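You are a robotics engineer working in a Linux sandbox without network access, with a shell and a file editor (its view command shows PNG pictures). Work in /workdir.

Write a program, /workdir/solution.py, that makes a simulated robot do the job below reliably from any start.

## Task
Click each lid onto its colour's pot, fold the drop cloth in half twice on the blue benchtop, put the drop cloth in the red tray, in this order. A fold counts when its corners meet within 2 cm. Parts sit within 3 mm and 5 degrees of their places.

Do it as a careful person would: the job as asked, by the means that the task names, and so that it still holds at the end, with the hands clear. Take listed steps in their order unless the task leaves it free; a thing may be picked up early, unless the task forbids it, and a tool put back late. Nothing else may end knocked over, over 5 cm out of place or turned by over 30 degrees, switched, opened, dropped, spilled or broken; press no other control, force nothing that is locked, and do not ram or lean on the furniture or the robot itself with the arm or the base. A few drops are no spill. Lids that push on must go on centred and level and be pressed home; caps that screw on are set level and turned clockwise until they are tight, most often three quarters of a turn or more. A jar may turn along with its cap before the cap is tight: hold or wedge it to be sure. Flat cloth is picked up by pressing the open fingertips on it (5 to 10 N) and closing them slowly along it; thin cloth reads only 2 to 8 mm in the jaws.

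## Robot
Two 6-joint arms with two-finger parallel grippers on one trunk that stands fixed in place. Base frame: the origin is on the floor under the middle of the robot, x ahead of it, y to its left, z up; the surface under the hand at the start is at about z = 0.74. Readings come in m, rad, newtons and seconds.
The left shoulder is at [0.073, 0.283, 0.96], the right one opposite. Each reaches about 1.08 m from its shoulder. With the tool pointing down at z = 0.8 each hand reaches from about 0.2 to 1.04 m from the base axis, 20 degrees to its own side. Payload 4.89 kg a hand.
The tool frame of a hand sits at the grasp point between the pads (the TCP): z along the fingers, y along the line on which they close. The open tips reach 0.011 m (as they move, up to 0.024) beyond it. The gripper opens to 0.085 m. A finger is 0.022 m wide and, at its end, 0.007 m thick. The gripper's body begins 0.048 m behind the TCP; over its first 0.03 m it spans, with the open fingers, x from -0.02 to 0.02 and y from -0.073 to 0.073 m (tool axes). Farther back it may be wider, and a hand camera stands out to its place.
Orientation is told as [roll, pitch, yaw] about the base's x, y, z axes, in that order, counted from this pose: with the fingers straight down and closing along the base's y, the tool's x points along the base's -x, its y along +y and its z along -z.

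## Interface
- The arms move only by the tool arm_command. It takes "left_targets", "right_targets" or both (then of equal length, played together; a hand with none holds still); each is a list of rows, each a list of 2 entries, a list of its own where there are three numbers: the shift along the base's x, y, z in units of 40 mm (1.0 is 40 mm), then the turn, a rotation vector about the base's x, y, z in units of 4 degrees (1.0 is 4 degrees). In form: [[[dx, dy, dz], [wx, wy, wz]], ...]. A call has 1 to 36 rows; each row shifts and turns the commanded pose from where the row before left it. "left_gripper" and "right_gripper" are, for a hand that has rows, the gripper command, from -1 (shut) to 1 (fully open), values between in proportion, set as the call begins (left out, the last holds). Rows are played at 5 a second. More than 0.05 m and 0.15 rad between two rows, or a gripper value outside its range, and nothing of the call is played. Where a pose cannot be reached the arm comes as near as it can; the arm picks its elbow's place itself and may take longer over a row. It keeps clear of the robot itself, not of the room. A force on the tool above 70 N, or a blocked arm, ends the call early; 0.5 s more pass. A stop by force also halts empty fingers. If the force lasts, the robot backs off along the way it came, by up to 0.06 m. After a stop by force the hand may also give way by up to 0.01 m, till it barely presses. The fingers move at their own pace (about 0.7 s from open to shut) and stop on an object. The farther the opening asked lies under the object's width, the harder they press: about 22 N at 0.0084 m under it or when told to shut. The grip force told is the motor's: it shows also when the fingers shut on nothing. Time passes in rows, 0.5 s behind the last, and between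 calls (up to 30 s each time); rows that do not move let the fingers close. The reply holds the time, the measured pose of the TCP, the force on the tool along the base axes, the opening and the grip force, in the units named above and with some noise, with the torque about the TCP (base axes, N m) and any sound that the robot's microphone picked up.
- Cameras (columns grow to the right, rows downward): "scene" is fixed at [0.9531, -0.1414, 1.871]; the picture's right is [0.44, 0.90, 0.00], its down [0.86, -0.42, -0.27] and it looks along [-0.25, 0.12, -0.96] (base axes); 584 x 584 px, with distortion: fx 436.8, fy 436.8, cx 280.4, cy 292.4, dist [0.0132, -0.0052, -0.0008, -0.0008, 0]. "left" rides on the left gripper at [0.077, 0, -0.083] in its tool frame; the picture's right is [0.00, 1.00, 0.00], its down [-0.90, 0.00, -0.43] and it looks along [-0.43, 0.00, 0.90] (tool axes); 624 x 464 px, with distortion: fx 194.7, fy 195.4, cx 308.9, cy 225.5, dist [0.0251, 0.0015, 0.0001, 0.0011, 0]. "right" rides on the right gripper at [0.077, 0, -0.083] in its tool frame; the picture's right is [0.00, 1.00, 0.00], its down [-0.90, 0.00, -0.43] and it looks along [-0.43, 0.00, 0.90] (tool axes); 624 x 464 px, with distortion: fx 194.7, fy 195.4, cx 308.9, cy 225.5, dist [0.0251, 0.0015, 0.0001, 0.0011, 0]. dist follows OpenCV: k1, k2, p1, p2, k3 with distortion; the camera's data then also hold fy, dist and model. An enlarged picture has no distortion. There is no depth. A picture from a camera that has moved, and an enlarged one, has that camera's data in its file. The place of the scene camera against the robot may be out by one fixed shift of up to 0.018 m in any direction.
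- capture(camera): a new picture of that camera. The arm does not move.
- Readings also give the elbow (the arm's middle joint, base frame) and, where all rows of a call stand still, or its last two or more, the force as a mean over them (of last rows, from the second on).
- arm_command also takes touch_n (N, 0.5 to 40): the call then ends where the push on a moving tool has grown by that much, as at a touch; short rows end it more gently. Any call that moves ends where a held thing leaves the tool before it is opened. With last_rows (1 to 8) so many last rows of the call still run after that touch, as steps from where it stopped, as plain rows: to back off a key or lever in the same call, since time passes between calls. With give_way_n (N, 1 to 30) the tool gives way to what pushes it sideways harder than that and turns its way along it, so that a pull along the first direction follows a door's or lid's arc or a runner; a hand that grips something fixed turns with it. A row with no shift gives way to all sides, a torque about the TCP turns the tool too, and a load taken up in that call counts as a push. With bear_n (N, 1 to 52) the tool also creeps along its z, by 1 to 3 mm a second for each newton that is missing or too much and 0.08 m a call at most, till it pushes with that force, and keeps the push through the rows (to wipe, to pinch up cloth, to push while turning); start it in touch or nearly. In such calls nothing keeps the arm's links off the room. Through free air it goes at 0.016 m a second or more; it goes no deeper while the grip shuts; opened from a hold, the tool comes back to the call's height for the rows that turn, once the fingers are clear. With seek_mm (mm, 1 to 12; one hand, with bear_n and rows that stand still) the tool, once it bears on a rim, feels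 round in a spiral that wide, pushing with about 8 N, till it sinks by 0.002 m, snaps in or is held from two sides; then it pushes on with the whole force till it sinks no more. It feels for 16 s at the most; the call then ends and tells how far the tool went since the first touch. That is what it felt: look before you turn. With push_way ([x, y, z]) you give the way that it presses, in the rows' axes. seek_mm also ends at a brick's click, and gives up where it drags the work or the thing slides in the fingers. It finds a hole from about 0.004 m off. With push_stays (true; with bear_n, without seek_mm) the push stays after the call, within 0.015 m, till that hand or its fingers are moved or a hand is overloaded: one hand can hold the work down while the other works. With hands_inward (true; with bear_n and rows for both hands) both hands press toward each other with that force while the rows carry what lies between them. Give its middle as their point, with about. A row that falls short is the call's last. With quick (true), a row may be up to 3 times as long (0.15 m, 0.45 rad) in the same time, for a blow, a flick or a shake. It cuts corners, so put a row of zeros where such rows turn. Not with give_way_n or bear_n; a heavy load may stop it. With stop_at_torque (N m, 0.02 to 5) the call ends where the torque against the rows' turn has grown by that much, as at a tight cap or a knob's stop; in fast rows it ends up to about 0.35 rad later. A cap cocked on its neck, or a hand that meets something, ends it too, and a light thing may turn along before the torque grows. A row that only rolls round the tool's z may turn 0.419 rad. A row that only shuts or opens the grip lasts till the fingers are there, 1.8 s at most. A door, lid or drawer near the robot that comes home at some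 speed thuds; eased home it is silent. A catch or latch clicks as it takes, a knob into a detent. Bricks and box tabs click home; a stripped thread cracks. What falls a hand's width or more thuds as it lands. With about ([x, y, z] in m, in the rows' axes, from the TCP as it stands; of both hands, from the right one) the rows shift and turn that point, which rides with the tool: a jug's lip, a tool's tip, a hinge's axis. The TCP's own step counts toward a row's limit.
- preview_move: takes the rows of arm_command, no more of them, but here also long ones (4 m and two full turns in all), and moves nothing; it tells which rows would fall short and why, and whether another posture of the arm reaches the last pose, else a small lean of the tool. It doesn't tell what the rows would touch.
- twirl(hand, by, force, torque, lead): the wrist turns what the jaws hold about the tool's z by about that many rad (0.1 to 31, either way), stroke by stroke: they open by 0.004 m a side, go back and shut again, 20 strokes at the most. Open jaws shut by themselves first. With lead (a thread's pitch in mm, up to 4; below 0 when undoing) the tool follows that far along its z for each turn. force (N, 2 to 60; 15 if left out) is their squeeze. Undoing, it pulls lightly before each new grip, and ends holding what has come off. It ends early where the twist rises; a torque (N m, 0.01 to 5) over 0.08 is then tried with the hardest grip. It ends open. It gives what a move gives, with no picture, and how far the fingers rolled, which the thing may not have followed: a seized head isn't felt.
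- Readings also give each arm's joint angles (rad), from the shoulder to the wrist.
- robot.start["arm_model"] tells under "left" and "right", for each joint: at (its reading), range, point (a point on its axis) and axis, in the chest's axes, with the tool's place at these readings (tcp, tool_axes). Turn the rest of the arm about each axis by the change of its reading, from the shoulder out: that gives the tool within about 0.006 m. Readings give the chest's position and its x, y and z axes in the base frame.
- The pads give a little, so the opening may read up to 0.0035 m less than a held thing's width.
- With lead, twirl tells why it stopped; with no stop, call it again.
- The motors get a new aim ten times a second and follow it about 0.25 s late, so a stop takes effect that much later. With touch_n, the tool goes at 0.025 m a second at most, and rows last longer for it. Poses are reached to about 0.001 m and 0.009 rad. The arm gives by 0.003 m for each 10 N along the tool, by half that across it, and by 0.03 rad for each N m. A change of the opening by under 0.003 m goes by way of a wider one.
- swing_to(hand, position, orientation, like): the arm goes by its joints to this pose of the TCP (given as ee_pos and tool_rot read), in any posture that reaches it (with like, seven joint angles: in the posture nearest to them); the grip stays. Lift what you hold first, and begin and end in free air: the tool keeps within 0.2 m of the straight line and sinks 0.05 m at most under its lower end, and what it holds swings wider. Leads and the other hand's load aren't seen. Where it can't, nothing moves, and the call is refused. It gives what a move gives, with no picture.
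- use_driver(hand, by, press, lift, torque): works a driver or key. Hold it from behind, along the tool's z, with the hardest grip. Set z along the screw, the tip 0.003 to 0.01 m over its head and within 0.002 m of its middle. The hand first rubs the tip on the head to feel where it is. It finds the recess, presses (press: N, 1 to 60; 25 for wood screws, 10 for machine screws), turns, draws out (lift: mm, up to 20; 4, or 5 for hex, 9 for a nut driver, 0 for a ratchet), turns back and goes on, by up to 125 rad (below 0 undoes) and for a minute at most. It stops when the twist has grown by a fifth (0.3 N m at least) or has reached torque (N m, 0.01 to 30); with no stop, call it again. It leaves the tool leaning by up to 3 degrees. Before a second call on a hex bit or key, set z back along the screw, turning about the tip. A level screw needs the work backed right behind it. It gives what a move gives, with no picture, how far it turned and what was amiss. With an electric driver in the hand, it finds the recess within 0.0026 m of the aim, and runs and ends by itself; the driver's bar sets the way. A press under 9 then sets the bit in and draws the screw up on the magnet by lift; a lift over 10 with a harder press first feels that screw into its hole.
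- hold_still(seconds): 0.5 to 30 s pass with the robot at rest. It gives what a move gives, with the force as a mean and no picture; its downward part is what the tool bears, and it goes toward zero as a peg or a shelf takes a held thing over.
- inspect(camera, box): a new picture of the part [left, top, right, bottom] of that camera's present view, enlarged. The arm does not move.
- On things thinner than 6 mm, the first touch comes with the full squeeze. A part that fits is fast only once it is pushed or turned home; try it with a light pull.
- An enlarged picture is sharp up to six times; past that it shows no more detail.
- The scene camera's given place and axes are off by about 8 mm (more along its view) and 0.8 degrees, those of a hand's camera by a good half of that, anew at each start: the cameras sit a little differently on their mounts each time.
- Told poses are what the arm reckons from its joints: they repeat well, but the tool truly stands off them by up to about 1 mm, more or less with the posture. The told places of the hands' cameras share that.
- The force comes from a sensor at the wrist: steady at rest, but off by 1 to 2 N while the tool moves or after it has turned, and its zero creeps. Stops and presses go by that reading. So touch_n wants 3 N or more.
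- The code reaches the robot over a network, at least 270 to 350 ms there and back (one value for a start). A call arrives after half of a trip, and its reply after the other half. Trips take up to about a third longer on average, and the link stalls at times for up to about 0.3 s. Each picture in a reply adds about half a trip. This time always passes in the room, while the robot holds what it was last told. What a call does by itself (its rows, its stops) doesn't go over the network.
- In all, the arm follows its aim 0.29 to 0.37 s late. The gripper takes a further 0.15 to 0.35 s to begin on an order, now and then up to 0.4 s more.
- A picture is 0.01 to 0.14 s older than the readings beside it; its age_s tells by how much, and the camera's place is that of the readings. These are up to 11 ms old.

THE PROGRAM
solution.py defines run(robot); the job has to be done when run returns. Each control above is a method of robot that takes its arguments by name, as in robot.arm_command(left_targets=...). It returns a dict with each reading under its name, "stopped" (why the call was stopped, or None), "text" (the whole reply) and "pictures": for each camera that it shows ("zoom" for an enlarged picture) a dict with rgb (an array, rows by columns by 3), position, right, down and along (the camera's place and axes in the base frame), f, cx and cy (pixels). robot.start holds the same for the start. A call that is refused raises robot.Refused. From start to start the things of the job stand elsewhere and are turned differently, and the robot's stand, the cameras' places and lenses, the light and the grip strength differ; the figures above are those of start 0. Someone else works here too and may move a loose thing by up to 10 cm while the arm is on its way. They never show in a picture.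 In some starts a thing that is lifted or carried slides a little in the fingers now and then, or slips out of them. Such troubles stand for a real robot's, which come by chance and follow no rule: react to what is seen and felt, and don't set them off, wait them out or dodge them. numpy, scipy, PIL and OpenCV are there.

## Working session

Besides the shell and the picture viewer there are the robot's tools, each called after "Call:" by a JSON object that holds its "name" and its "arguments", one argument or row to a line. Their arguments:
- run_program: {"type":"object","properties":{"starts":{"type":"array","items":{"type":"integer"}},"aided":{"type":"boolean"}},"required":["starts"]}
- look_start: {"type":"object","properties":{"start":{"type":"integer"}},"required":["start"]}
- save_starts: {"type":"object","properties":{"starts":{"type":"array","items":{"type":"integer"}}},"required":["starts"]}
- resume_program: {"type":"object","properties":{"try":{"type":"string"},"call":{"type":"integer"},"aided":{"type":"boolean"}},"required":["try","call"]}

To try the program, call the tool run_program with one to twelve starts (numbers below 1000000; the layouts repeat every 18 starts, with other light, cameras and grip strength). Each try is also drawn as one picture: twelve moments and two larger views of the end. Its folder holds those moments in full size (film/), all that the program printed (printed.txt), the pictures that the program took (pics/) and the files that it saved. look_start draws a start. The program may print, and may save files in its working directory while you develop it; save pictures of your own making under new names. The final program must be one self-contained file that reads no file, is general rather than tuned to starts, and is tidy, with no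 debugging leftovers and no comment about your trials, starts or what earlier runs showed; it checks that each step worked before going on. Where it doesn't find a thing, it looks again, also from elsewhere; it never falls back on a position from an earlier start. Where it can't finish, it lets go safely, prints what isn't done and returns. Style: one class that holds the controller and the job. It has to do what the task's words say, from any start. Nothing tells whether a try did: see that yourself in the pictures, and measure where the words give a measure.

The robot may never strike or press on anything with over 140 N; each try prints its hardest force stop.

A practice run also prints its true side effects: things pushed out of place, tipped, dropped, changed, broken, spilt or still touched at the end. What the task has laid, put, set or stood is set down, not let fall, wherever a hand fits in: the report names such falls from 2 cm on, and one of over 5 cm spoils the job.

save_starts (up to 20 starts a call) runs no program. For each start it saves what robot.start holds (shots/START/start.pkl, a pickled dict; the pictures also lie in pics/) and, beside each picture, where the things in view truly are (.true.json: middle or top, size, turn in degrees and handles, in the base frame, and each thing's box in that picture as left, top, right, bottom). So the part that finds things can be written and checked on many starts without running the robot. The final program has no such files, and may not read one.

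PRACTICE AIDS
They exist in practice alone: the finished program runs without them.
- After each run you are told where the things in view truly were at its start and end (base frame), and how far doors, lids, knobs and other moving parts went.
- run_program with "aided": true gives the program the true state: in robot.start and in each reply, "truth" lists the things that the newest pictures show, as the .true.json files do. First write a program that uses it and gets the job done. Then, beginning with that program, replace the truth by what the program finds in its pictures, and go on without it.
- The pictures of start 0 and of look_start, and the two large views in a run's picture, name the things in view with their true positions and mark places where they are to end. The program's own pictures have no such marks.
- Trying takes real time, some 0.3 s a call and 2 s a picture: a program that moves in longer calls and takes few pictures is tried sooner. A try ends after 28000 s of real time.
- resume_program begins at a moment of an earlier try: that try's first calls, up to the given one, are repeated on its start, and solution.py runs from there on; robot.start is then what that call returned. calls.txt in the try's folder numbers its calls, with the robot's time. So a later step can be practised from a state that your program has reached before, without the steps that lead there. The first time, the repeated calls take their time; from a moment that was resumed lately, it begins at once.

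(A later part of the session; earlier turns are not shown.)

```bash
cd /workdir; ls -R runs/002_start0; cat runs/002_start0/calls.txt | cut -c1-200; grep -v -E '^(right_|chest|left_elbow|left_joint|left joints|left_ft|left_tool)' runs/002_start0/printed.txt | cut -c1-900 | sed 's/\[.stopped.*//' | head -150
```

```text
runs/002_start0:
calls.txt
film
film.png
pics
printed.txt
solution.py

runs/002_start0/film:
00_0s.png
01_5s.png
02_12s.png
03_12s.png
04_17s.png
05_25s.png
06_32s.png
07_40s.png
08_47s.png
09_47s.png
10_54s.png
11_57s.png

runs/002_start0/pics:
000_left.json
000_left.png
000_right.json
000_right.png
000_scene.json
000_scene.png
002_left.json
002_left.png
003_zoom.json
003_zoom.png
006_left.json
006_left.png
007_zoom.json
007_zoom.png
009_left.json
009_left.png
010_zoom.json
010_zoom.png
011_zoom.json
011_zoom.png
1 2.3 s arm_command
2 2.6 s capture
3 3.1 s inspect
4 5.3 s arm_command
5 5.7 s capture
6 6.2 s inspect
7 8.1 s arm_command
8 8.5 s capture
9 9.0 s inspect
10 9.5 s inspect
11 10.0 s preview_move
12 11.6 s arm_command
13 13.4 s arm_command
14 17.3 s arm_command
15 18.9 s arm_command
16 20.1 s arm_command
17 22.0 s arm_command
18 25.1 s arm_command
19 26.7 s arm_command
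20 27.9 s arm_command
21 29.8 s arm_command
22 32.5 s arm_command
23 34.1 s arm_command
24 35.3 s arm_command
25 37.2 s arm_command
26 39.8 s arm_command
27 41.3 s arm_command
28 42.6 s arm_command
29 44.5 s arm_command
30 46.9 s arm_command
31 48.5 s arm_command
32 49.7 s arm_command
33 51.6 s arm_command
34 54.0 s arm_command
35 55.6 s arm_command
36 56.9 s arm_command
['Refused', 'start']
[{'name': 'red pot lid', 'centre': [0.819, 0.471, 0.746], 'size': [0.04, 0.04, 0.012], 'yaw': -1.0, 'tilt': 0, 'foot_top_z': [0.74, 0.752]}, {'name': 'orange pot lid', 'centre': [0.697, 0.293, 0.746], 'size': [0.04, 0.04, 0.012], 'yaw': 41.0, 'tilt': 0, 'foot_top_z': [0.74, 0.752]}, {'name': 'yellow pot lid', 'centre': [0.697, 0.366, 0.746], 'size': [0.04, 0.04, 0.012], 'yaw': -90.0, 'tilt': 0, 'foot_top_z': [0.74, 0.752]}, {'name': 'green pot lid', 'centre': [0.643, 0.457, 0.746], 'size': [0.04, 0.04, 0.012], 'yaw': 13.0, 'tilt': 0, 'foot_top_z': [0.74, 0.752]}, {'name': 'blue pot lid', 'centre': [0.675, 0.161, 0.746], 'size': [0.04, 0.04, 0.012], 'yaw': -11.0, 'tilt': 0, 'foot_top_z': [0.74, 0.752]}, {'name': 'purple pot lid', 'centre': [0.75, 0.219, 0.746], 'size': [0.04, 0.04, 0.012], 'yaw': -176.0, 'tilt': 0, 'foot_top_z': [0.74, 0.752]}, {'name': 'pink pot lid', 'centre': [0.603, 0
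real 1.6127116680145264 
clock: 2.3
left_ee_pos: [0.8495, 0.2849, 0.8603]
left_force: [-0.2, -0.2, 0.0]
left_opening: 0.0851
left_finger_force: 0.2
taken dict_keys(
3.85 times; it has an f, cx and cy of its own {'position': array([0.7738, 0.2843, 0.9441]), 'right': array([-0.0014,  1.    ,  0.0019]), 'down': array([9.022e-01, 5.000e-04, 4.313e-01]), 'along': array([ 0.4313,  0.0024, -0.9022]), 'f': 749.0, 'cx': 308.2, 'cy': 288.2, 'age_s': 0.024, 'rgb': (458, 624, 3)}
real 1.3107218742370605 
clock: 5.3
left_ee_pos: [0.8345, 0.3146, 0.8105]
left_force: [-0.4, -0.9, 0.1]
left_opening: 0.0553
left_finger_force: 0.1
{'position': array([0.7583, 0.3143, 0.8941]), 'right': array([-0.0013,  1.    ,  0.0019]), 'down': array([9.022e-01, 4.000e-04, 4.313e-01]), 'along': array([ 0.4313,  0.0023, -0.9022]), 'f': 563.8, 'cx': 309.0, 'cy': 131.0, 'age_s': 0.038, 'rgb': (458, 624, 3)}
real 1.3741393089294434 
clock: 8.1
left_ee_pos: [0.6964, 0.2929, 0.8101]
left_force: [-0.1, -0.3, -0.4]
left_opening: 0.0553
left_finger_force: 0.1
[{'name': 'red pot lid', 'centre': [0.819, 0.471, 0.746], 'size': [0.04, 0.04, 0.012], 'yaw': -1.0, 'tilt': 0, 'foot_top_z': [0.74, 0.752]}, {'name': 'orange pot lid', 'centre': [0.697, 0.293, 0.746], 'size': [0.04, 0.04, 0.012], 'yaw': 41.0, 'tilt': 0, 'foot_top_z': [0.74, 0.752]}, {'name': 'yellow pot lid', 'centre': [0.697, 0.366, 0.746], 'size': [0.04, 0.04, 0.012], 'yaw': -90.0, 'tilt': 0, 'foot_top_z': [0.74, 0.752]}, {'name': 'green pot lid', 'centre': [0.643, 0.457, 0.746], 'size': [0.04, 0.04, 0.012], 'yaw': 13.0, 'tilt': 0, 'foot_top_z': [0.74, 0.752]}, {'name': 'blue pot lid', 'centre': [0.675, 0.161, 0.746], 'size': [0.04, 0.04, 0.012], 'yaw': -11.0, 'tilt': 0, 'foot_top_z': [0.74, 0.752]}, {'name': 'purple pot lid', 'centre': [0.75, 0.219, 0.746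], 'size': [0.04, 0.04, 0.012], 'yaw': -176.0, 'tilt': 0, 'foot_top_z': [0.74, 0.752]}, {'name': 'pink pot lid', 'centre': [0.603, 0
{'stopped': None, 'text': 'left hand would fall short: row 8, 9, 10 (row 8: joint 3 at its end (1 is at the shoulder); short by 0.042 m and 0.0 rad; no clear posture reaches the last pose from here)', 'left hand would fall short': 'row 8, 9, 10 (row 8: joint 3 at its end (1 is at the shoulder); short by 0.042 m and 0.0 rad; no clear posture reaches the last pose from here)', 'truth': [{'name': 'red pot lid', 'centre': [0.819, 0.471, 0.746], 'size': [0.04, 0.04, 0.012], 'yaw': -1.0, 'tilt': 0, 'foot_top_z': [0.74, 0.752]}, {'name': 'orange pot lid', 'centre': [0.697, 0.293, 0.746], 'size': [0.04, 0.04, 0.012], 'yaw': 41.0, 'tilt': 0, 'foot_top_z': [0.74, 0.752]}, {'name': 'yellow pot lid', 'centre': [0.697, 0.366, 0.746], 'size': [0.04, 0.04, 0.012], 'yaw': -90.0, 'tilt': 0, 'foot_top_z': [0.74, 0.752]}, {'name': 'green pot lid', 'centre': [0.643, 0.457, 0.746], 'size': [0.04, 0.04, 0.012
real 1.6771965026855469 
clock: 11.6
left_ee_pos: [0.7503, 0.4002, 0.8107]
left_force: [-0.3, -0.3, -0.2]
left_opening: 0.0553
left_finger_force: 0.1
real 1.6578631401062012 
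clock: 13.4
left_ee_pos: [0.75, 0.4002, 0.7753]
left_force: [-0.3, -0.3, 0.3]
left_opening: 0.0851
left_finger_force: 0.1
1 clock: 17.3
left_ee_pos: [0.7502, 0.4002, 0.751]
left_force: [-0.6, -0.1, 0.7]
left_opening: 0.0851
left_finger_force: 0.1
stopped in row 15 (left hand): the force on the tool changed by as much as was asked; the commanded pose now lies on the row's line, as far along as the tool got
[0.7502, 0.4002, 0.751] [-0.2, 0.1, 0.6] 0.0851
real 0.7727479934692383 
clock: 20.1
left_ee_pos: [0.7496, 0.3996, 0.7849]
left_force: [-0.3, -0.1, -0.3]
left_opening: 0.0851
left_finger_force: 0.1
real 1.09940505027771 
clock: 22.0
left_ee_pos: [0.7498, 0.3992, 0.7753]
left_force: [-0.1, 0.2, 0.3]
left_opening: 0.0644
left_finger_force: 0.0
0.5 clock: 25.1
left_ee_pos: [0.7501, 0.3995, 0.7582]
left_force: [0.3, 0.2, 0.8]
left_opening: 0.0644
left_finger_force: 0.1
stopped in row 11 (left hand): the force on the tool changed by as much as was asked; the commanded pose now lies on the row's line, as far along as the tool got
[0.75, 0.3995, 0.7582] [0.0, 0.2, 0.0] 0.0644
real 0.8657100200653076 
clock: 27.9
left_ee_pos: [0.7497, 0.4005, 0.7847]
left_force: [0.1, -0.2, -0.5]
left_opening: 0.0644
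left_finger_force: 0.0
real 1.229736566543579 
clock: 29.8
left_ee_pos: [0.7498, 0.4005, 0.7746]
left_force: [0.0, 0.1, -0.2]
left_opening: 0.0511
left_finger_force: 0.0
0.2 clock: 32.5
left_ee_pos: [0.75, 0.4007, 0.761]
left_force: [0.0, -0.4, 0.9]
left_opening: 0.0511
left_finger_force: 0.0
stopped in row 9 (left hand): the force on the tool changed by as much as was asked; the commanded pose now lies on the row's line, as far along as the tool got
[0.75, 0.4007, 0.761] [0.1, -0.2, 0.1] 0.0511
real 0.9619567394256592 
clock: 35.3
left_ee_pos: [0.7495, 0.3996, 0.7849]
left_force: [-0.1, -0.2, -0.3]
left_opening: 0.0511
left_finger_force: 0.1
real 1.613853931427002 
clock: 37.2
left_ee_pos: [0.7494, 0.3996, 0.7749]
left_force: [-0.2, 0.0, 0.0]
left_opening: 0.0423
left_finger_force: 0.0
0 clock: 39.8
left_ee_pos: [0.75, 0.3995, 0.7625]
left_force: [0.1, -0.2, 1.4]
left_opening: 0.0423
left_finger_force: 0.1
stopped in row 9 (left hand): the force on the tool changed by as much as was asked; the commanded pose now lies on the row's line, as far along as the tool got
[0.75, 0.3996, 0.7625] [-0.2, -0.1, 0.4] 0.0423
real 1.359128475189209 
clock: 42.6
left_ee_pos: [0.7499, 0.3999, 0.7849]
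left_force: [0.5, 0.0, 0.4]
left_opening: 0.0423
left_finger_force: 0.0
real 0.9844276905059814 
clock: 44.5
left_ee_pos: [0.75, 0.3994, 0.7747]
left_force: [-0.1, -0.1, 0.1]
left_opening: 0.0213
left_finger_force: 0.0
-0.5 clock: 46.9
left_ee_pos: [0.7501, 0.3997, 0.7645]
left_force: [0.1, 0.2, 0.6]
left_opening: 0.0213
left_finger_force: 0.1
stopped in row 8 (left hand): the force on the tool changed by as much as was asked; the commanded pose now lies on the row's line, as far along as the tool got
[0.7501, 0.3998, 0.7646] [0.1, 0.0, 0.6] 0.0213
real 0.769866943359375 
clock: 49.7
left_ee_pos: [0.7501, 0.3998, 0.7848]
left_force: [0.0, -0.2, -0.4]
left_opening: 0.0213
left_finger_force: 0.2
real 1.1930820941925049 
clock: 51.6
left_ee_pos: [0.7492, 0.4002, 0.7745]
left_force: [0.2, -0.3, 0.3]
left_opening: 0.0
left_finger_force: 15.6
-1 clock: 54.0
left_ee_pos: [0.7501, 0.4, 0.7642]
left_force: [-0.5, -0.5, 0.1]
left_opening: 0.0
left_finger_force: 15.9
stopped in row 8 (left hand): the force on the tool changed by as much as was asked; the commanded pose now lies on the row's line, as far along as the tool got
[0.7501, 0.4, 0.7642] [-0.3, -0.2, -0.3] 0.0
real 0.9438502788543701 
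clock: 56.9
left_ee_pos: [0.75, 0.4001, 0.7852]
left_force: [-0.7, 0.1, -1.1]
left_opening: 0.0
left_finger_force: 16.3
```

View /workdir/runs/002_start0/film.png

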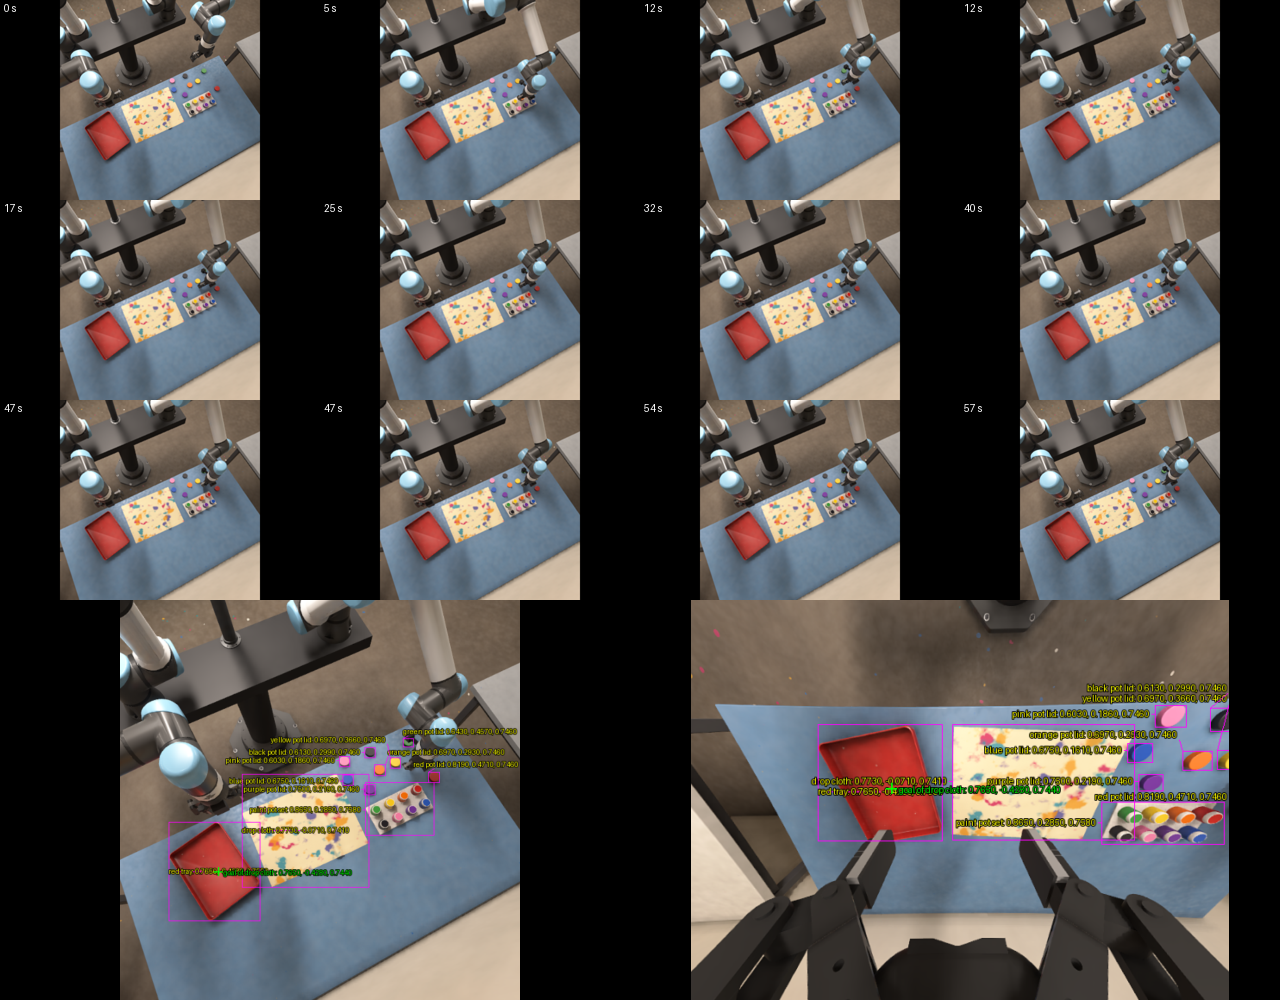

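```bash
cd /workdir; mkdir -p tools; cat > tools/mont.py <<'EOF'
import sys
from PIL import Image, ImageDraw
out=sys.argv[1]; cols=int(sys.argv[2]); scale=float(sys.argv[3]); fs=sys.argv[4:]
ims=[Image.open(f).convert('RGB') for f in fs]
ims=[i.resize((int(i.width*scale),int(i.height*scale)),Image.LANCZOS) for i in ims]
w=max(i.width for i in ims); h=max(i.height for i in ims)
W=Image.new('RGB',(w*cols,h*((len(ims)+cols-1)//cols)))
for k,i in enumerate(ims):
    ImageDraw.Draw(i).text((3,3),fs[k].split('/')[-1],fill=(255,255,0))
    W.paste(i,(w*(k%cols),h*(k//cols)))
W.save(out)
EOF
cd runs/002_start0/pics; python3 /workdir/tools/mont.py /workdir/pics/a.png 3 1 002_left.png 003_zoom.png 006_left.png 007_zoom.png 009_left.png 010_zoom.png
```

```text
(no output)
```

View /workdir/pics/a.png

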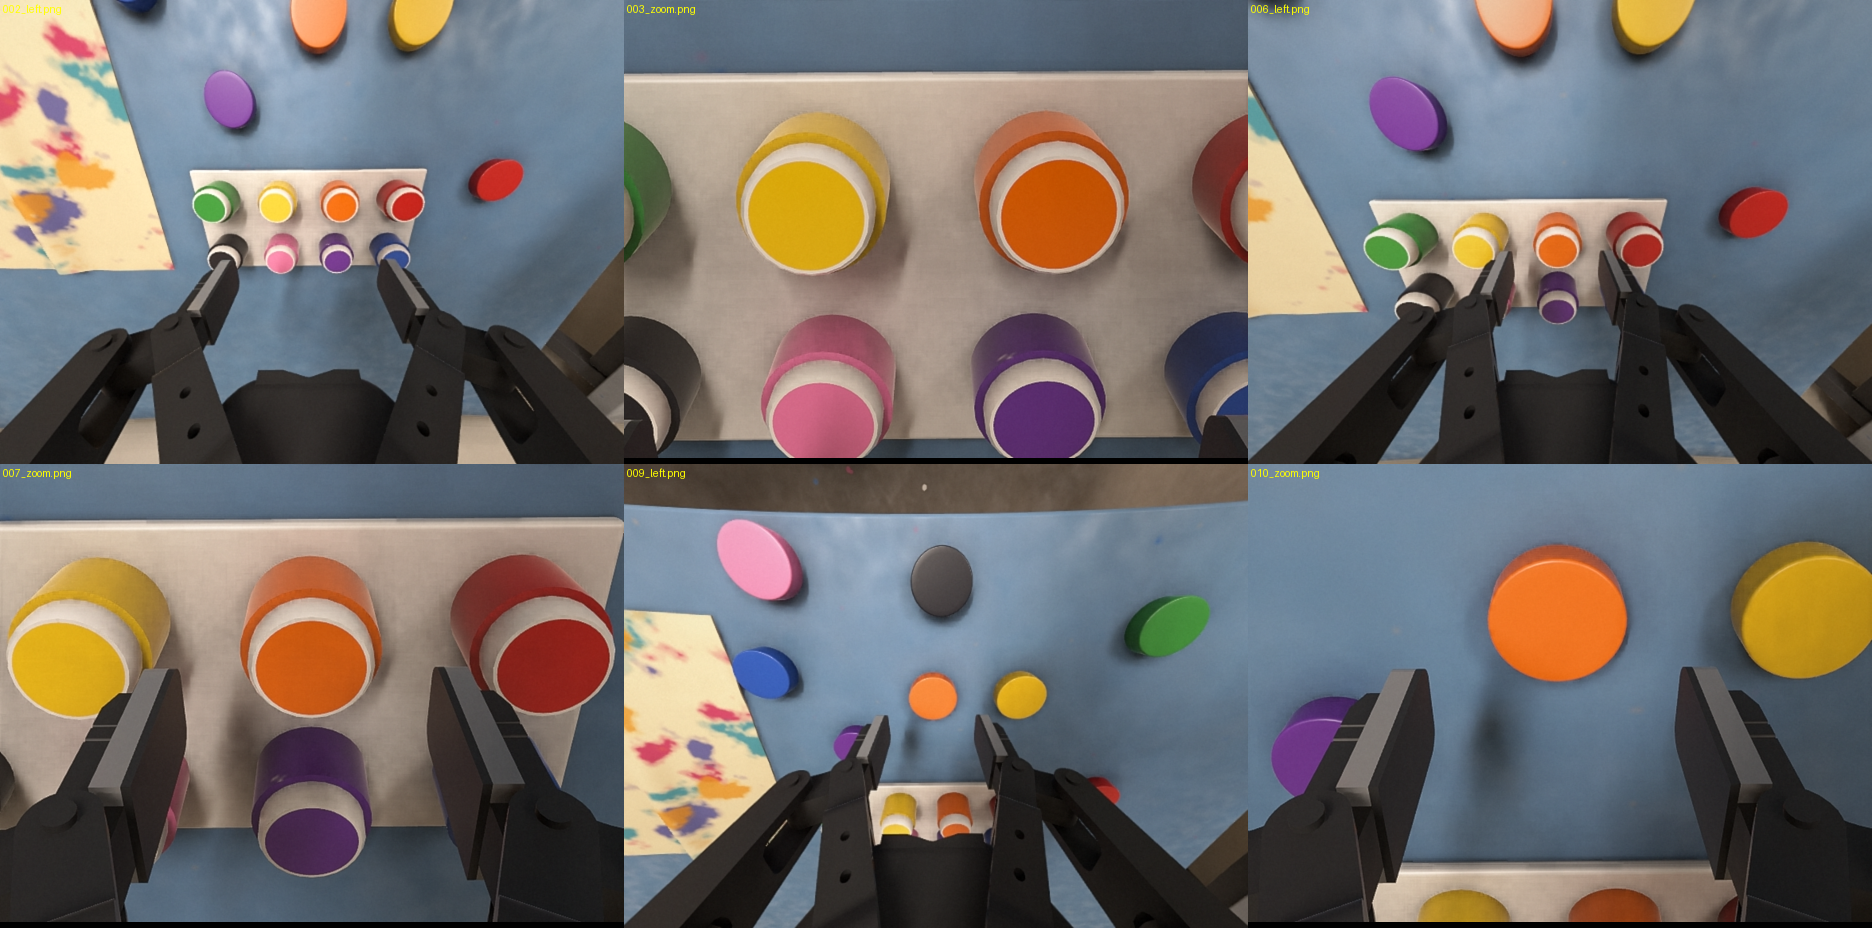

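```bash
cd /workdir; cat > tools/base0.py <<'EOF'
import numpy as np, time, pickle, cv2
from scipy.spatial.transform import Rotation as Rot
DOWN=np.diag([-1.,1,-1])
def att(yaw=0,lean=0,roll=0):
    # lean>0: fingers point forward (+x before yaw)
    return (Rot.from_euler('z',yaw,degrees=True)*Rot.from_euler('y',-lean,degrees=True)*Rot.from_euler('x',roll,degrees=True)).as_matrix()@DOWN
class B:
    def __init__(s,robot):
        s.robot=robot; s.r=robot.start; s.cmd={h:s.pose(h) for h in('left','right')}; s.truth=s.r.get('truth')
    def pose(s,h):
        return np.array(s.r[h+'_ee_pos']),Rot.from_euler('xyz',s.r[h+'_tool_rot']).as_matrix()@DOWN
    def T(s,name):
        for t in s.truth:
            if t['name']==name: return t
    def cap(s,c):
        r=s.robot.capture(camera=c); s.truth=r.get('truth'); return r['pictures'][c]
    def zoom(s,c,box):
        r=s.robot.inspect(camera=c,box=box); return r['pictures']['zoom']
    def play(s,paths,grip={},log=None,**kw):
        n=max(len(p) for p in paths.values())
        for k in range(0,n,36):
            a=dict(kw)
            for h,path in paths.items():
                path=list(path)+[path[-1]]*(n-len(path))
                rows=[];p0,R0=s.cmd[h]
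                for p,R in path[k:k+36]:
                    rows.append([((p-p0)/0.04).tolist(),(Rot.from_matrix(R@R0.T).as_rotvec(degrees=True)/4).tolist()]);p0,R0=p,R
                a[h+'_targets']=rows; s.cmd[h]=(p0,R0)
                if h in grip: a[h+'_gripper']=float(np.clip(grip[h]/0.0425-1,-1,1))
            s.r=s.robot.arm_command(**a)
            if s.r['stopped']:
                for h in paths: s.cmd[h]=s.pose(h)
                break
        extra=[l for l in s.r['text'].split('\n') if not l.startswith(('left_','right_','chest','clock','left joints','right joints'))]
        if log or extra:
            print(log,s.r['clock'],*[(h,s.r[h+'_ee_pos'],s.r[h+'_force'],s.r[h+'_opening'],s.r[h+'_finger_force']) for h in paths],extra)
        return s.r
    def line(s,a,b,step=0.04,turn=0.13,n=None):
        w=Rot.from_matrix(b[1]@a[1].T).as_rotvec(); pb=np.array(b[0],float)
        n=n or max(1,int(np.ceil(max(np.linalg.norm(pb-a[0])/step,np.linalg.norm(w)/turn))))
        return [(a[0]+(pb-a[0])*k/n,Rot.from_rotvec(w*k/n).as_matrix()@a[1]) for k in range(1,n+1)]
    def go(s,h,p,R=None,g=None,step=0.04,rest=0,**kw):
        R=s.cmd[h][1] if R is None else R
        path=s.line(s.cmd[h],(p,R),step); path+=[path[-1]]*rest
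        return s.play({h:path},{} if g is None else {h:g},**kw)
    def stay(s,h,n=1,g=None,**kw):
        return s.play({h:[s.cmd[h]]*n},{} if g is None else {h:g},**kw)
EOF
cat > tools/e1.py <<'EOF'
def run(robot):
    b=B(robot); h='left'
    lids={t['name'].split()[0]:np.array(t['centre']) for t in b.truth if 'lid' in t['name']}
    c=np.array(b.T('paint pot set')['centre'])
    pots={n:c[:2]+[dx,dy] for dx,row in((-0.03,['green','yellow','orange','red']),(0.03,['black','pink','purple','blue'])) for dy,n in zip((-0.09,-0.03,0.03,0.09),row)}
    for n,off,yaw in (('orange',(0,0),45),('yellow',(0.002,0),45),('green',(0,0.004),0),('red',(0.006,0),0)):
        l=lids[n]; R=att(yaw)
        b.go(h,[l[0],l[1],0.80],R,g=0.055)
        b.go(h,[l[0],l[1],0.7645],step=0.015,rest=1)
        b.stay(h,1,g=0.025,log='grip')
        b.go(h,[l[0],l[1],0.81],step=0.02)
        p=pots[n]+off
        b.go(h,[p[0],p[1],0.81],rest=1,log='over')
        b.zoom(h,[250,190,370,310])
        b.go(h,[p[0],p[1],0.78],step=0.0015,touch_n=4,log='touch')
        b.zoom(h,[250,190,370,310])
        for f in (8,15,25,35):
            b.stay(h,5,bear_n=f,log=f'bear{f}')
            b.cmd[h]=b.pose(h)
        b.zoom(h,[250,190,370,310])
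        b.stay(h,1,g=0.05,log='open')
        b.go(h,[p[0],p[1],0.82],step=0.02,log='up')
        b.cap(h); print(b.T(n+' pot lid'),b.T('paint pot set'))
EOF
cat tools/base0.py tools/e1.py > solution.py
```

```text
(no output)
```

Call:
{"name": "run_program", "arguments": {
  "starts": [0],
  "aided": true
}}

```text
start 0: the program ran to its end; ended at 107 s after 64 calls; force stops 0; side effects: none; picture: runs/003_start0/film.png
truly, at the start (base frame, m): red pot lid middle [0.819, 0.471, 0.746], turned -1.0 degrees; orange pot lid middle [0.697, 0.293, 0.746], turned 41.0 degrees; yellow pot lid middle [0.697, 0.366, 0.746], turned -90.0 degrees; green pot lid middle [0.643, 0.457, 0.746], turned 13.0 degrees; blue pot lid middle [0.675, 0.161, 0.746], turned -11.0 degrees; purple pot lid middle [0.75, 0.219, 0.746], turned -176.0 degrees; pink pot lid middle [0.603, 0.186, 0.746], turned -2.0 degrees; black pot lid middle [0.613, 0.299, 0.746], turned 55.0 degrees; drop cloth middle [0.773, -0.071, 0.741], its own corners [[0.633, 0.135, 0.741], [0.614, -0.262, 0.741], [0.911, -0.273, 0.741], [0.93, 0.115, 0.741]], 100% lying open; blue benchtop top [0.935, -0.05, 0.74], turned 0.0 degrees; cloth tray top [0.765, -0.428, 0.744], turned -79.0 degrees; paint pot set middle [0.865, 0.285, 0.758], turned -90.0 degrees; red tray middle [0.765, -0.428, 0.755], turned -79.0 degrees
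truly, at the end (base frame, m): red pot lid middle [0.842, 0.376, 0.75], turned -2.0 degrees; orange pot lid middle [0.877, 0.302, 0.774], turned 40.0 degrees; yellow pot lid middle [0.808, 0.281, 0.746], turned 178.0 degrees; green pot lid middle [0.8, 0.161, 0.76], turned -121.0 degrees; blue pot lid middle [0.675, 0.161, 0.746], turned -11.0 degrees; purple pot lid middle [0.75, 0.219, 0.746], turned -176.0 degrees; pink pot lid middle [0.603, 0.186, 0.746], turned -2.0 degrees; black pot lid middle [0.613, 0.299, 0.746], turned 55.0 degrees; drop cloth middle [0.773, -0.071, 0.741], its own corners [[0.633, 0.135, 0.741], [0.614, -0.262, 0.741], [0.911, -0.273, 0.741], [0.93, 0.115, 0.741]], 100% lying open; blue benchtop top [0.935, -0.05, 0.74], turned 0.0 degrees; cloth tray top [0.765, -0.428, 0.744], turned -79.0 degrees; paint pot set middle [0.905, 0.271, 0.758], turned -92.0 degrees; red tray middle [0.765, -0.428, 0.755], turned -79.0 degrees
95]} {'name': 'paint pot set', 'centre': [0.879, 0.275, 0.758], 'size': [0.236, 0.116, 0.036], 'yaw': -88.0, 'tilt': 0, 'foot_top_z': [0.74, 0.776]}
grip 60.9 ('left', [0.6435, 0.4529, 0.7628], [-10.2, -11.1, 42.1], 0.0399, 22.1) []
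over 65.6 ('left', [0.8338, 0.1973, 0.7914], [-5.0, -2.4, 2.2], 0.0399, 22.1) []
touch 67.8 ('left', [0.8339, 0.1976, 0.7914], [-0.3, 0.3, 0.5], 0.0399, 22.0) ["stopped in row 4 (left hand): the force on the tool changed by as much as was asked; the commanded pose now lies on the row's line, as far along as the tool got"]
bear8 70.2 ('left', [0.8339, 0.1977, 0.7911], [-2.9, 0.7, 7.9], 0.0399, 21.9) []
bear15 72.2 ('left', [0.8341, 0.1977, 0.7909], [-4.8, 1.4, 14.8], 0.0399, 22.0) []
bear25 74.2 ('left', [0.8347, 0.1979, 0.7905], [-6.8, 2.4, 26.4], 0.0399, 21.7) []
bear35 76.2 ('left', [0.8347, 0.198, 0.7903], [-10.3, 4.0, 35.9], 0.0399, 21.5) []
open 79.2 ('left', [0.8351, 0.1976, 0.7906], [-0.1, -0.4, -0.4], 0.05, 0.0) []
up 80.6 ('left', [0.8345, 0.1988, 0.8017], [0.3, -0.4, -0.6], 0.05, 0.0) []
{'name': 'green pot lid', 'centre': [0.8, 0.161, 0.76], 'size': [0.04, 0.04, 0.012], 'yaw': -121.0, 'tilt': 90, 'foot_top_z': [0.734, 0.786]} {'name': 'paint pot set', 'centre': [0.886, 0.27, 0.758], 'size': [0.236, 0.116, 0.036], 'yaw': -85.0, 'tilt': 0, 'foot_top_z': [0.74, 0.776]}
grip 88.0 ('left', [0.8194, 0.4677, 0.7626], [-4.8, -8.2, 33.2], 0.0395, 21.3) []
over 91.4 ('left', [0.8398, 0.375, 0.7914], [-0.6, 0.0, 0.2], 0.0395, 20.7) []
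touch 93.6 ('left', [0.8398, 0.3751, 0.7912], [0.1, 0.1, 1.2], 0.0395, 21.5) ["stopped in row 4 (left hand): the force on the tool changed by as much as was asked; the commanded pose now lies on the row's line, as far along as the tool got"]
bear8 96.1 ('left', [0.8397, 0.3753, 0.7903], [-1.9, -0.1, 6.9], 0.0395, 20.8) []
bear15 98.1 ('left', [0.8399, 0.3753, 0.7831], [-2.4, -0.4, 7.3], 0.0395, 20.8) []
bear25 100.1 ('left', [0.8422, 0.3758, 0.7693], [3.2, -0.3, 16.8], 0.0395, 20.5) []
bear35 102.1 ('left', [0.8421, 0.376, 0.7689], [-3.5, 0.3, 33.7], 0.0395, 21.6) []
open 105.0 ('left', [0.8424, 0.3762, 0.769], [0.3, 0.0, 0.1], 0.0504, 0.0) []
up 106.6 ('left', [0.8381, 0.375, 0.8012], [0.9, -0.2, -0.2], 0.0508, 0.0) []
{'name': 'red pot lid', 'centre': [0.842, 0.376, 0.75], 'size': [0.04, 0.04, 0.012], 'yaw': -2.0, 'tilt': 12, 'foot_top_z': [0.74, 0.76]} {'name': 'paint pot set', 'centre': [0.905, 0.271, 0.758], 'size': [0.236, 0.116, 0.036], 'yaw': -92.0, 'tilt': 0, 'foot_top_z': [0.74, 0.776]}
```

```bash
cd /workdir; cut -c1-260 runs/003_start0/printed.txt | head -24;  cd runs/003_start0/pics; python3 /workdir/tools/mont.py /workdir/pics/a.png 4 0.6 $(ls *.png | tail -n +4 | head -8)
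```

```text
grip 5.7 ('left', [0.6969, 0.2935, 0.7643], [4.3, 3.5, -1.6], 0.0395, 21.8) []
over 9.4 ('left', [0.835, 0.3151, 0.8103], [4.3, 3.1, -2.1], 0.0395, 22.2) []
touch 13.6 ('left', [0.8347, 0.3151, 0.7939], [0.4, 0.2, 1.0], 0.0395, 21.7) ["stopped in row 14 (left hand): the force on the tool changed by as much as was asked; the commanded pose now lies on the row's line, as far along as the tool got"]
bear8 16.1 ('left', [0.8354, 0.315, 0.7935], [-1.8, 0.2, 7.5], 0.0395, 21.5) []
bear15 18.1 ('left', [0.8351, 0.3153, 0.7928], [-4.9, 0.0, 15.3], 0.0395, 21.7) ['heard: snap']
bear25 20.1 ('left', [0.8356, 0.3157, 0.789], [-5.2, 2.5, 21.7], 0.0395, 21.9) []
bear35 22.1 ('left', [0.8358, 0.3159, 0.7743], [-1.9, 1.5, 21.7], 0.0392, 21.6) []
open 25.0 ('left', [0.8358, 0.3159, 0.7743], [0.1, 0.3, 0.4], 0.0504, 0.1) []
up 26.6 ('left', [0.834, 0.3138, 0.8087], [-0.2, 0.5, -0.5], 0.0504, 0.0) []
{'name': 'orange pot lid', 'centre': [0.835, 0.315, 0.774], 'size': [0.04, 0.04, 0.012], 'yaw': 42.0, 'tilt': 0, 'foot_top_z': [0.768, 0.78]} {'name': 'paint pot set', 'centre': [0.865, 0.285, 0.758], 'size': [0.236, 0.116, 0.036], 'yaw': -90.0, 'tilt': 0, 'fo
grip 33.0 ('left', [0.6975, 0.3645, 0.7627], [-1.4, -2.1, 20.2], 0.0395, 21.8) []
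over 37.7 ('left', [0.8354, 0.2553, 0.7993], [-0.4, -0.1, -0.2], 0.0395, 20.6) []
touch 39.9 ('left', [0.8354, 0.2554, 0.7992], [0.0, 0.1, 1.1], 0.0395, 21.5) ["stopped in row 4 (left hand): the force on the tool changed by as much as was asked; the commanded pose now lies on the row's line, as far along as the tool got"]
bear8 42.4 ('left', [0.8353, 0.2554, 0.7989], [-2.6, 1.1, 7.8], 0.0395, 21.1) []
bear15 44.4 ('left', [0.8354, 0.2554, 0.7988], [-4.7, 1.4, 13.6], 0.0395, 20.7) []
bear25 46.4 ('left', [0.836, 0.2554, 0.7985], [-7.9, 2.4, 24.2], 0.0395, 21.4) []
bear35 48.4 ('left', [0.8365, 0.2553, 0.7983], [-8.6, 3.6, 35.7], 0.0395, 21.0) []
open 52.3 ('left', [0.8367, 0.2543, 0.7986], [-0.1, 0.2, 0.3], 0.05, 0.1) []
up 53.8 ('left', [0.8359, 0.2545, 0.8011], [0.3, 0.2, -0.6], 0.05, 0.0) []
{'name': 'yellow pot lid', 'centre': [0.828, 0.266, 0.767], 'size': [0.04, 0.04, 0.012], 'yaw': -146.0, 'tilt': 106, 'foot_top_z': [0.738, 0.795]} {'name': 'paint pot set', 'centre': [0.879, 0.275, 0.758], 'size': [0.236, 0.116, 0.036], 'yaw': -88.0, 'tilt': 0
grip 60.9 ('left', [0.6435, 0.4529, 0.7628], [-10.2, -11.1, 42.1], 0.0399, 22.1) []
over 65.6 ('left', [0.8338, 0.1973, 0.7914], [-5.0, -2.4, 2.2], 0.0399, 22.1) []
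touch 67.8 ('left', [0.8339, 0.1976, 0.7914], [-0.3, 0.3, 0.5], 0.0399, 22.0) ["stopped in row 4 (left hand): the force on the tool changed by as much as was asked; the commanded pose now lies on the row's line, as far along as the tool got"]
bear8 70.2 ('left', [0.8339, 0.1977, 0.7911], [-2.9, 0.7, 7.9], 0.0399, 21.9) []
```

View /workdir/pics/a.png

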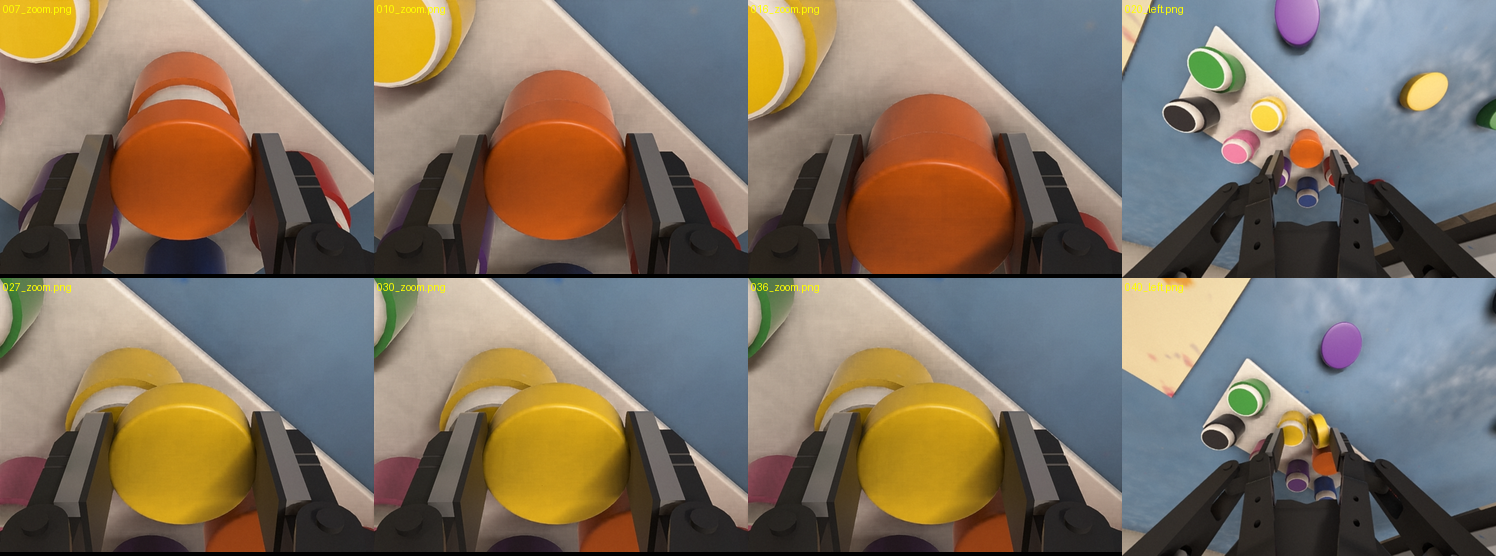

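```bash
cd /workdir; cat > tools/e1.py <<'EOF'
def run(robot):
    b=B(robot); h='left'
    lids={t['name'].split()[0]:np.array(t['centre']) for t in b.truth if 'lid' in t['name']}
    for n,off,yaw,lean in (('orange',(0.001,0),45,0),('yellow',(0.002,0),0,0),('green',(0,0.003),0,0),('black',(0,0),0,20),('pink',(0,0),0,30),('purple',(0,0),40,20),('blue',(0.004,0),0,0),('red',(0,0.006),0,0)):
        c=np.array(b.T('paint pot set')['centre'])
        pots={n:c[:2]+[dx,dy] for dx,row in((-0.03,['green','yellow','orange','red']),(0.03,['black','pink','purple','blue'])) for dy,n in zip((-0.09,-0.03,0.03,0.09),row)}
        l=lids[n]; R=att(yaw,lean); a=np.radians(lean)
        # tip's middle sits over the lid's centre
        tipz=0.74+0.0015+0.011*np.sin(a)
        d=-0.0227*R[:,2]
        b.go(h,np.array([l[0],l[1],tipz+0.06])+d,R,g=0.055,rest=1); b.cmd[h]=b.pose(h)
        b.go(h,np.array([l[0],l[1],tipz])+d,R,step=0.015,rest=1)
        b.stay(h,1,g=0.025,log='grip '+n)
        b.go(h,np.array([l[0],l[1],tipz+0.048])+d,step=0.02)
        p=pots[n]+off
        b.go(h,np.array([p[0],p[1],tipz+0.048])+d,rest=1,log='over')
        b.zoom(h,[250,190,370,310]); b.cap(h); print(b.T(n+' pot lid'))
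        b.go(h,np.array([p[0],p[1],tipz+0.020])+d,step=0.0015,touch_n=4,log='touch'); print('  rise',b.pose(h)[0][2]-d[2]-tipz)
        b.go(h,np.array([p[0],p[1],tipz+0.020])+d,step=0.001,touch_n=15,log='press'); print('  rise',b.pose(h)[0][2]-d[2]-tipz)
        b.zoom(h,[250,190,370,310])
        b.stay(h,1,g=0.048,log='open')
        b.go(h,np.array([p[0],p[1],tipz+0.06])+d,step=0.02,log='up',rest=1); print('  err',b.pose(h)[0]-b.cmd[h][0]); b.cmd[h]=b.pose(h)
        b.cap(h); print(b.T(n+' pot lid'),b.T('paint pot set'))
EOF
cat tools/base0.py tools/e1.py > solution.py
```

```text
(no output)
```

Call:
{"name": "run_program", "arguments": {
  "starts": [0],
  "aided": true
}}

```text
start 0: the program ran to its end; ended at 184 s after 104 calls; force stops 0; side effects: none; picture: runs/004_start0/film.png
truly, at the start (base frame, m): red pot lid middle [0.819, 0.471, 0.746], turned -1.0 degrees; orange pot lid middle [0.697, 0.293, 0.746], turned 41.0 degrees; yellow pot lid middle [0.697, 0.366, 0.746], turned -90.0 degrees; green pot lid middle [0.643, 0.457, 0.746], turned 13.0 degrees; blue pot lid middle [0.675, 0.161, 0.746], turned -11.0 degrees; purple pot lid middle [0.75, 0.219, 0.746], turned -176.0 degrees; pink pot lid middle [0.603, 0.186, 0.746], turned -2.0 degrees; black pot lid middle [0.613, 0.299, 0.746], turned 55.0 degrees; drop cloth middle [0.773, -0.071, 0.741], its own corners [[0.633, 0.135, 0.741], [0.614, -0.262, 0.741], [0.911, -0.273, 0.741], [0.93, 0.115, 0.741]], 100% lying open; blue benchtop top [0.935, -0.05, 0.74], turned 0.0 degrees; cloth tray top [0.765, -0.428, 0.744], turned -79.0 degrees; paint pot set middle [0.865, 0.285, 0.758], turned -90.0 degrees; red tray middle [0.765, -0.428, 0.755], turned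 -79.0 degrees
truly, at the end (base frame, m): red pot lid middle [0.833, 0.429, 0.746], turned 32.0 degrees; orange pot lid middle [0.836, 0.314, 0.774], turned 41.0 degrees; yellow pot lid middle [0.835, 0.254, 0.774], turned -90.0 degrees; green pot lid middle [0.835, 0.194, 0.774], turned 12.0 degrees; blue pot lid middle [0.955, 0.382, 0.746], turned -134.0 degrees; purple pot lid middle [0.896, 0.314, 0.774], turned -176.0 degrees; pink pot lid middle [0.895, 0.254, 0.774], turned -2.0 degrees; black pot lid middle [0.895, 0.194, 0.774], turned 54.0 degrees; drop cloth middle [0.773, -0.071, 0.741], its own corners [[0.633, 0.135, 0.741], [0.614, -0.262, 0.741], [0.911, -0.273, 0.741], [0.93, 0.115, 0.741]], 100% lying open; blue benchtop top [0.935, -0.05, 0.74], turned 0.0 degrees; cloth tray top [0.765, -0.428, 0.744], turned -79.0 degrees; paint pot set middle [0.866, 0.284, 0.758], turned -90.0 degrees; red tray middle [0.765, -0.428, 0.755], turned -79.0 degrees
95, 21.8) []
{'name': 'blue pot lid', 'centre': [0.9, 0.373, 0.795], 'size': [0.04, 0.04, 0.012], 'yaw': -8.0, 'tilt': 0, 'foot_top_z': [0.789, 0.801]}
touch 153.9 ('left', [0.8996, 0.3738, 0.799], [-0.1, -0.3, 1.4], 0.0395, 21.6) ["stopped in row 12 (left hand): the force on the tool changed by as much as was asked; the commanded pose now lies on the row's line, as far along as the tool got"]
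  rise 0.03480000000000005
press 157.9 ('left', [0.9002, 0.3746, 0.7933], [0.1, 0.2, 2.3], 0.0395, 21.8) ["stopped in row 15 (left hand): the force on the tool changed by as much as was asked; the commanded pose now lies on the row's line, as far along as the tool got"]
  rise 0.029100000000000015
open 160.0 ('left', [0.8999, 0.3738, 0.7922], [0.1, 0.4, -0.1], 0.0479, 0.2) []
up 161.7 ('left', [0.8997, 0.3731, 0.8232], [0.3, 0.1, -0.9], 0.0479, 0.0) []
  err [-0.0003 -0.0009 -0.001 ]
{'name': 'blue pot lid', 'centre': [0.955, 0.382, 0.746], 'size': [0.04, 0.04, 0.012], 'yaw': -134.0, 'tilt': 180, 'foot_top_z': [0.74, 0.752]} {'name': 'paint pot set', 'centre': [0.866, 0.284, 0.758], 'size': [0.236, 0.116, 0.036], 'yaw': -90.0, 'tilt': 0, 'foot_top_z': [0.74, 0.776]}
grip red 167.7 ('left', [0.8193, 0.4708, 0.7639], [0.1, 0.2, 0.2], 0.0395, 22.2) []
over 171.1 ('left', [0.836, 0.3799, 0.8118], [-0.2, 0.4, -0.4], 0.0395, 21.8) []
{'name': 'red pot lid', 'centre': [0.836, 0.379, 0.794], 'size': [0.04, 0.04, 0.012], 'yaw': -1.0, 'tilt': 0, 'foot_top_z': [0.788, 0.8]}
touch 175.2 ('left', [0.8366, 0.3804, 0.7997], [0.4, -0.3, 1.4], 0.0395, 21.4) ["stopped in row 11 (left hand): the force on the tool changed by as much as was asked; the commanded pose now lies on the row's line, as far along as the tool got"]
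  rise 0.035499999999999976
press 178.3 ('left', [0.8372, 0.3806, 0.7987], [-0.2, -0.3, 0.9], 0.0395, 22.3) ["stopped in row 11 (left hand): the force on the tool changed by as much as was asked; the commanded pose now lies on the row's line, as far along as the tool got"]
  rise 0.034499999999999975
open 181.5 ('left', [0.8365, 0.3805, 0.7984], [0.0, 0.0, -0.3], 0.0483, 0.0) []
up 183.1 ('left', [0.8355, 0.3797, 0.8239], [0.4, -0.1, -0.6], 0.0483, 0.1) []
  err [-0.0005 -0.0003 -0.0003]
{'name': 'red pot lid', 'centre': [0.833, 0.429, 0.746], 'size': [0.04, 0.04, 0.012], 'yaw': 32.0, 'tilt': 180, 'foot_top_z': [0.74, 0.752]} {'name': 'paint pot set', 'centre': [0.866, 0.284, 0.758], 'size': [0.236, 0.116, 0.036], 'yaw': -90.0, 'tilt': 0, 'foot_top_z': [0.74, 0.776]}
```

```bash
cd /workdir; sed -E 's/stopped in row[^"]*/STOP/; s/.size.: \[[^]]*\], //g; s/.foot_top_z.: \[[^]]*\]//g' runs/004_start0/printed.txt | grep -v -E '^(open|up|  err)' | cut -c1-200 | head -50
```

```text
grip orange 6.0 ('left', [0.6971, 0.2934, 0.7644], [4.0, 3.0, -1.9], 0.0395, 21.8) []
over 9.7 ('left', [0.8357, 0.3154, 0.8124], [3.9, 3.4, -2.3], 0.0395, 21.9) []
{'name': 'orange pot lid', 'centre': [0.836, 0.315, 0.794], 'yaw': 41.0, 'tilt': 0, }
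touch 14.7 ('left', [0.8358, 0.3154, 0.7937], [0.1, 0.0, 1.3], 0.0395, 21.9) ["STOP"]
  rise 0.02949999999999997
press 17.4 ('left', [0.8354, 0.3154, 0.7924], [-0.1, -0.2, 1.2], 0.0395, 21.5) ['heard: snap', "STOP"]
  rise 0.028200000000000003
{'name': 'orange pot lid', 'centre': [0.835, 0.315, 0.774], 'yaw': 41.0, 'tilt': 0, } {'name': 'paint pot set', 'centre': [0.865, 0.285, 0.758], 'yaw': -90.0, 'tilt': 0, }
grip yellow 28.2 ('left', [0.6975, 0.3659, 0.7641], [-4.4, -3.3, 2.2], 0.0399, 21.9) []
over 32.0 ('left', [0.8374, 0.2545, 0.8123], [-4.9, -3.3, 1.9], 0.0399, 21.8) []
{'name': 'yellow pot lid', 'centre': [0.836, 0.254, 0.794], 'yaw': -90.0, 'tilt': 0, }
touch 36.9 ('left', [0.8378, 0.2548, 0.7934], [-0.1, -0.1, 0.9], 0.0399, 21.8) ["STOP"]
  rise 0.029200000000000004
press 40.2 ('left', [0.8372, 0.255, 0.7921], [0.4, 0.1, 0.7], 0.0399, 22.1) ['heard: snap', "STOP"]
  rise 0.027900000000000036
{'name': 'yellow pot lid', 'centre': [0.837, 0.254, 0.774], 'yaw': -90.0, 'tilt': 0, } {'name': 'paint pot set', 'centre': [0.866, 0.284, 0.758], 'yaw': -90.0, 'tilt': 0, }
grip green 51.3 ('left', [0.643, 0.4572, 0.7637], [0.0, 0.0, 0.2], 0.0399, 22.1) []
over 55.9 ('left', [0.8353, 0.1966, 0.8123], [-0.1, 0.0, 0.0], 0.0399, 21.6) []
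{'name': 'green pot lid', 'centre': [0.835, 0.196, 0.794], 'yaw': 13.0, 'tilt': 0, }
touch 60.0 ('left', [0.8356, 0.1976, 0.8], [0.5, -0.1, 1.6], 0.0399, 21.9) ["STOP"]
  rise 0.035800000000000054
press 64.4 ('left', [0.8358, 0.1972, 0.7914], [-0.1, -0.1, 0.9], 0.0399, 21.3) ['heard: snap', "STOP"]
  rise 0.027200000000000002
{'name': 'green pot lid', 'centre': [0.835, 0.196, 0.774], 'yaw': 13.0, 'tilt': 0, } {'name': 'paint pot set', 'centre': [0.866, 0.286, 0.758], 'yaw': -90.0, 'tilt': 0, }
grip black 75.2 ('left', [0.6053, 0.2988, 0.7654], [0.7, 0.3, -1.1], 0.0399, 21.6) []
over 79.6 ('left', [0.8886, 0.1965, 0.8138], [0.3, 0.3, -1.3], 0.0399, 21.9) []
{'name': 'black pot lid', 'centre': [0.896, 0.196, 0.794], 'yaw': 55.0, 'tilt': 0, }
touch 84.7 ('left', [0.8887, 0.196, 0.795], [0.2, 0.6, 0.8], 0.0399, 22.0) ["STOP"]
  rise 0.0284067559315776
press 87.5 ('left', [0.8885, 0.1962, 0.7937], [0.7, -0.6, 11.9], 0.0399, 22.0) ['heard: snap']
  rise 0.02710675593157752
{'name': 'black pot lid', 'centre': [0.896, 0.195, 0.774], 'yaw': 55.0, 'tilt': 0, } {'name': 'paint pot set', 'centre': [0.866, 0.285, 0.758], 'yaw': -90.0, 'tilt': 0, }
grip pink 98.8 ('left', [0.5921, 0.1854, 0.767], [0.3, -0.4, -0.1], 0.0399, 22.2) []
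over 103.3 ('left', [0.8842, 0.2545, 0.8149], [-0.3, -0.4, -1.0], 0.0399, 21.8) []
{'name': 'pink pot lid', 'centre': [0.895, 0.254, 0.794], 'yaw': -2.0, 'tilt': 0, }
touch 108.3 ('left', [0.8845, 0.2544, 0.7962], [0.2, 0.8, 1.7], 0.0399, 21.5) ["STOP"]
  rise 0.02954122333409337
press 111.6 ('left', [0.8845, 0.2547, 0.7949], [0.2, -0.4, 2.5], 0.0399, 21.7) ['heard: snap', "STOP"]
  rise 0.0282412233340934
{'name': 'pink pot lid', 'centre': [0.895, 0.254, 0.774], 'yaw': -2.0, 'tilt': 0, } {'name': 'paint pot set', 'centre': [0.865, 0.284, 0.758], 'yaw': -90.0, 'tilt': 0, }
grip purple 121.8 ('left', [0.7441, 0.2138, 0.7661], [4.1, 3.3, -1.5], 0.0399, 21.7) []
over 125.6 ('left', [0.8888, 0.3091, 0.8143], [3.5, 3.1, -2.0], 0.0399, 21.3) []
{'name': 'purple pot lid', 'centre': [0.895, 0.314, 0.794], 'yaw': -176.0, 'tilt': 0, }
touch 130.8 ('left', [0.8893, 0.3091, 0.7953], [0.3, 0.1, 0.8], 0.0399, 22.6) ["STOP"]
  rise 0.028706755931577566
press 133.6 ('left', [0.8892, 0.3091, 0.7942], [-3.9, 0.8, 15.1], 0.0399, 22.5) ['heard: snap']
  rise 0.027606755931577576
{'name': 'purple pot lid', 'centre': [0.896, 0.314, 0.774], 'yaw': -176.0, 'tilt': 0, } {'name': 'paint pot set', 'centre': [0.866, 0.284, 0.758], 'yaw': -90.0, 'tilt': 0, }
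grip blue 145.2 ('left', [0.6751, 0.1612, 0.7647], [-4.2, -3.0, 3.1], 0.0399, 22.0) []
over 149.6 ('left', [0.8996, 0.3738, 0.8122], [-4.4, -2.8, 2.4], 0.0395, 21.8) []
```

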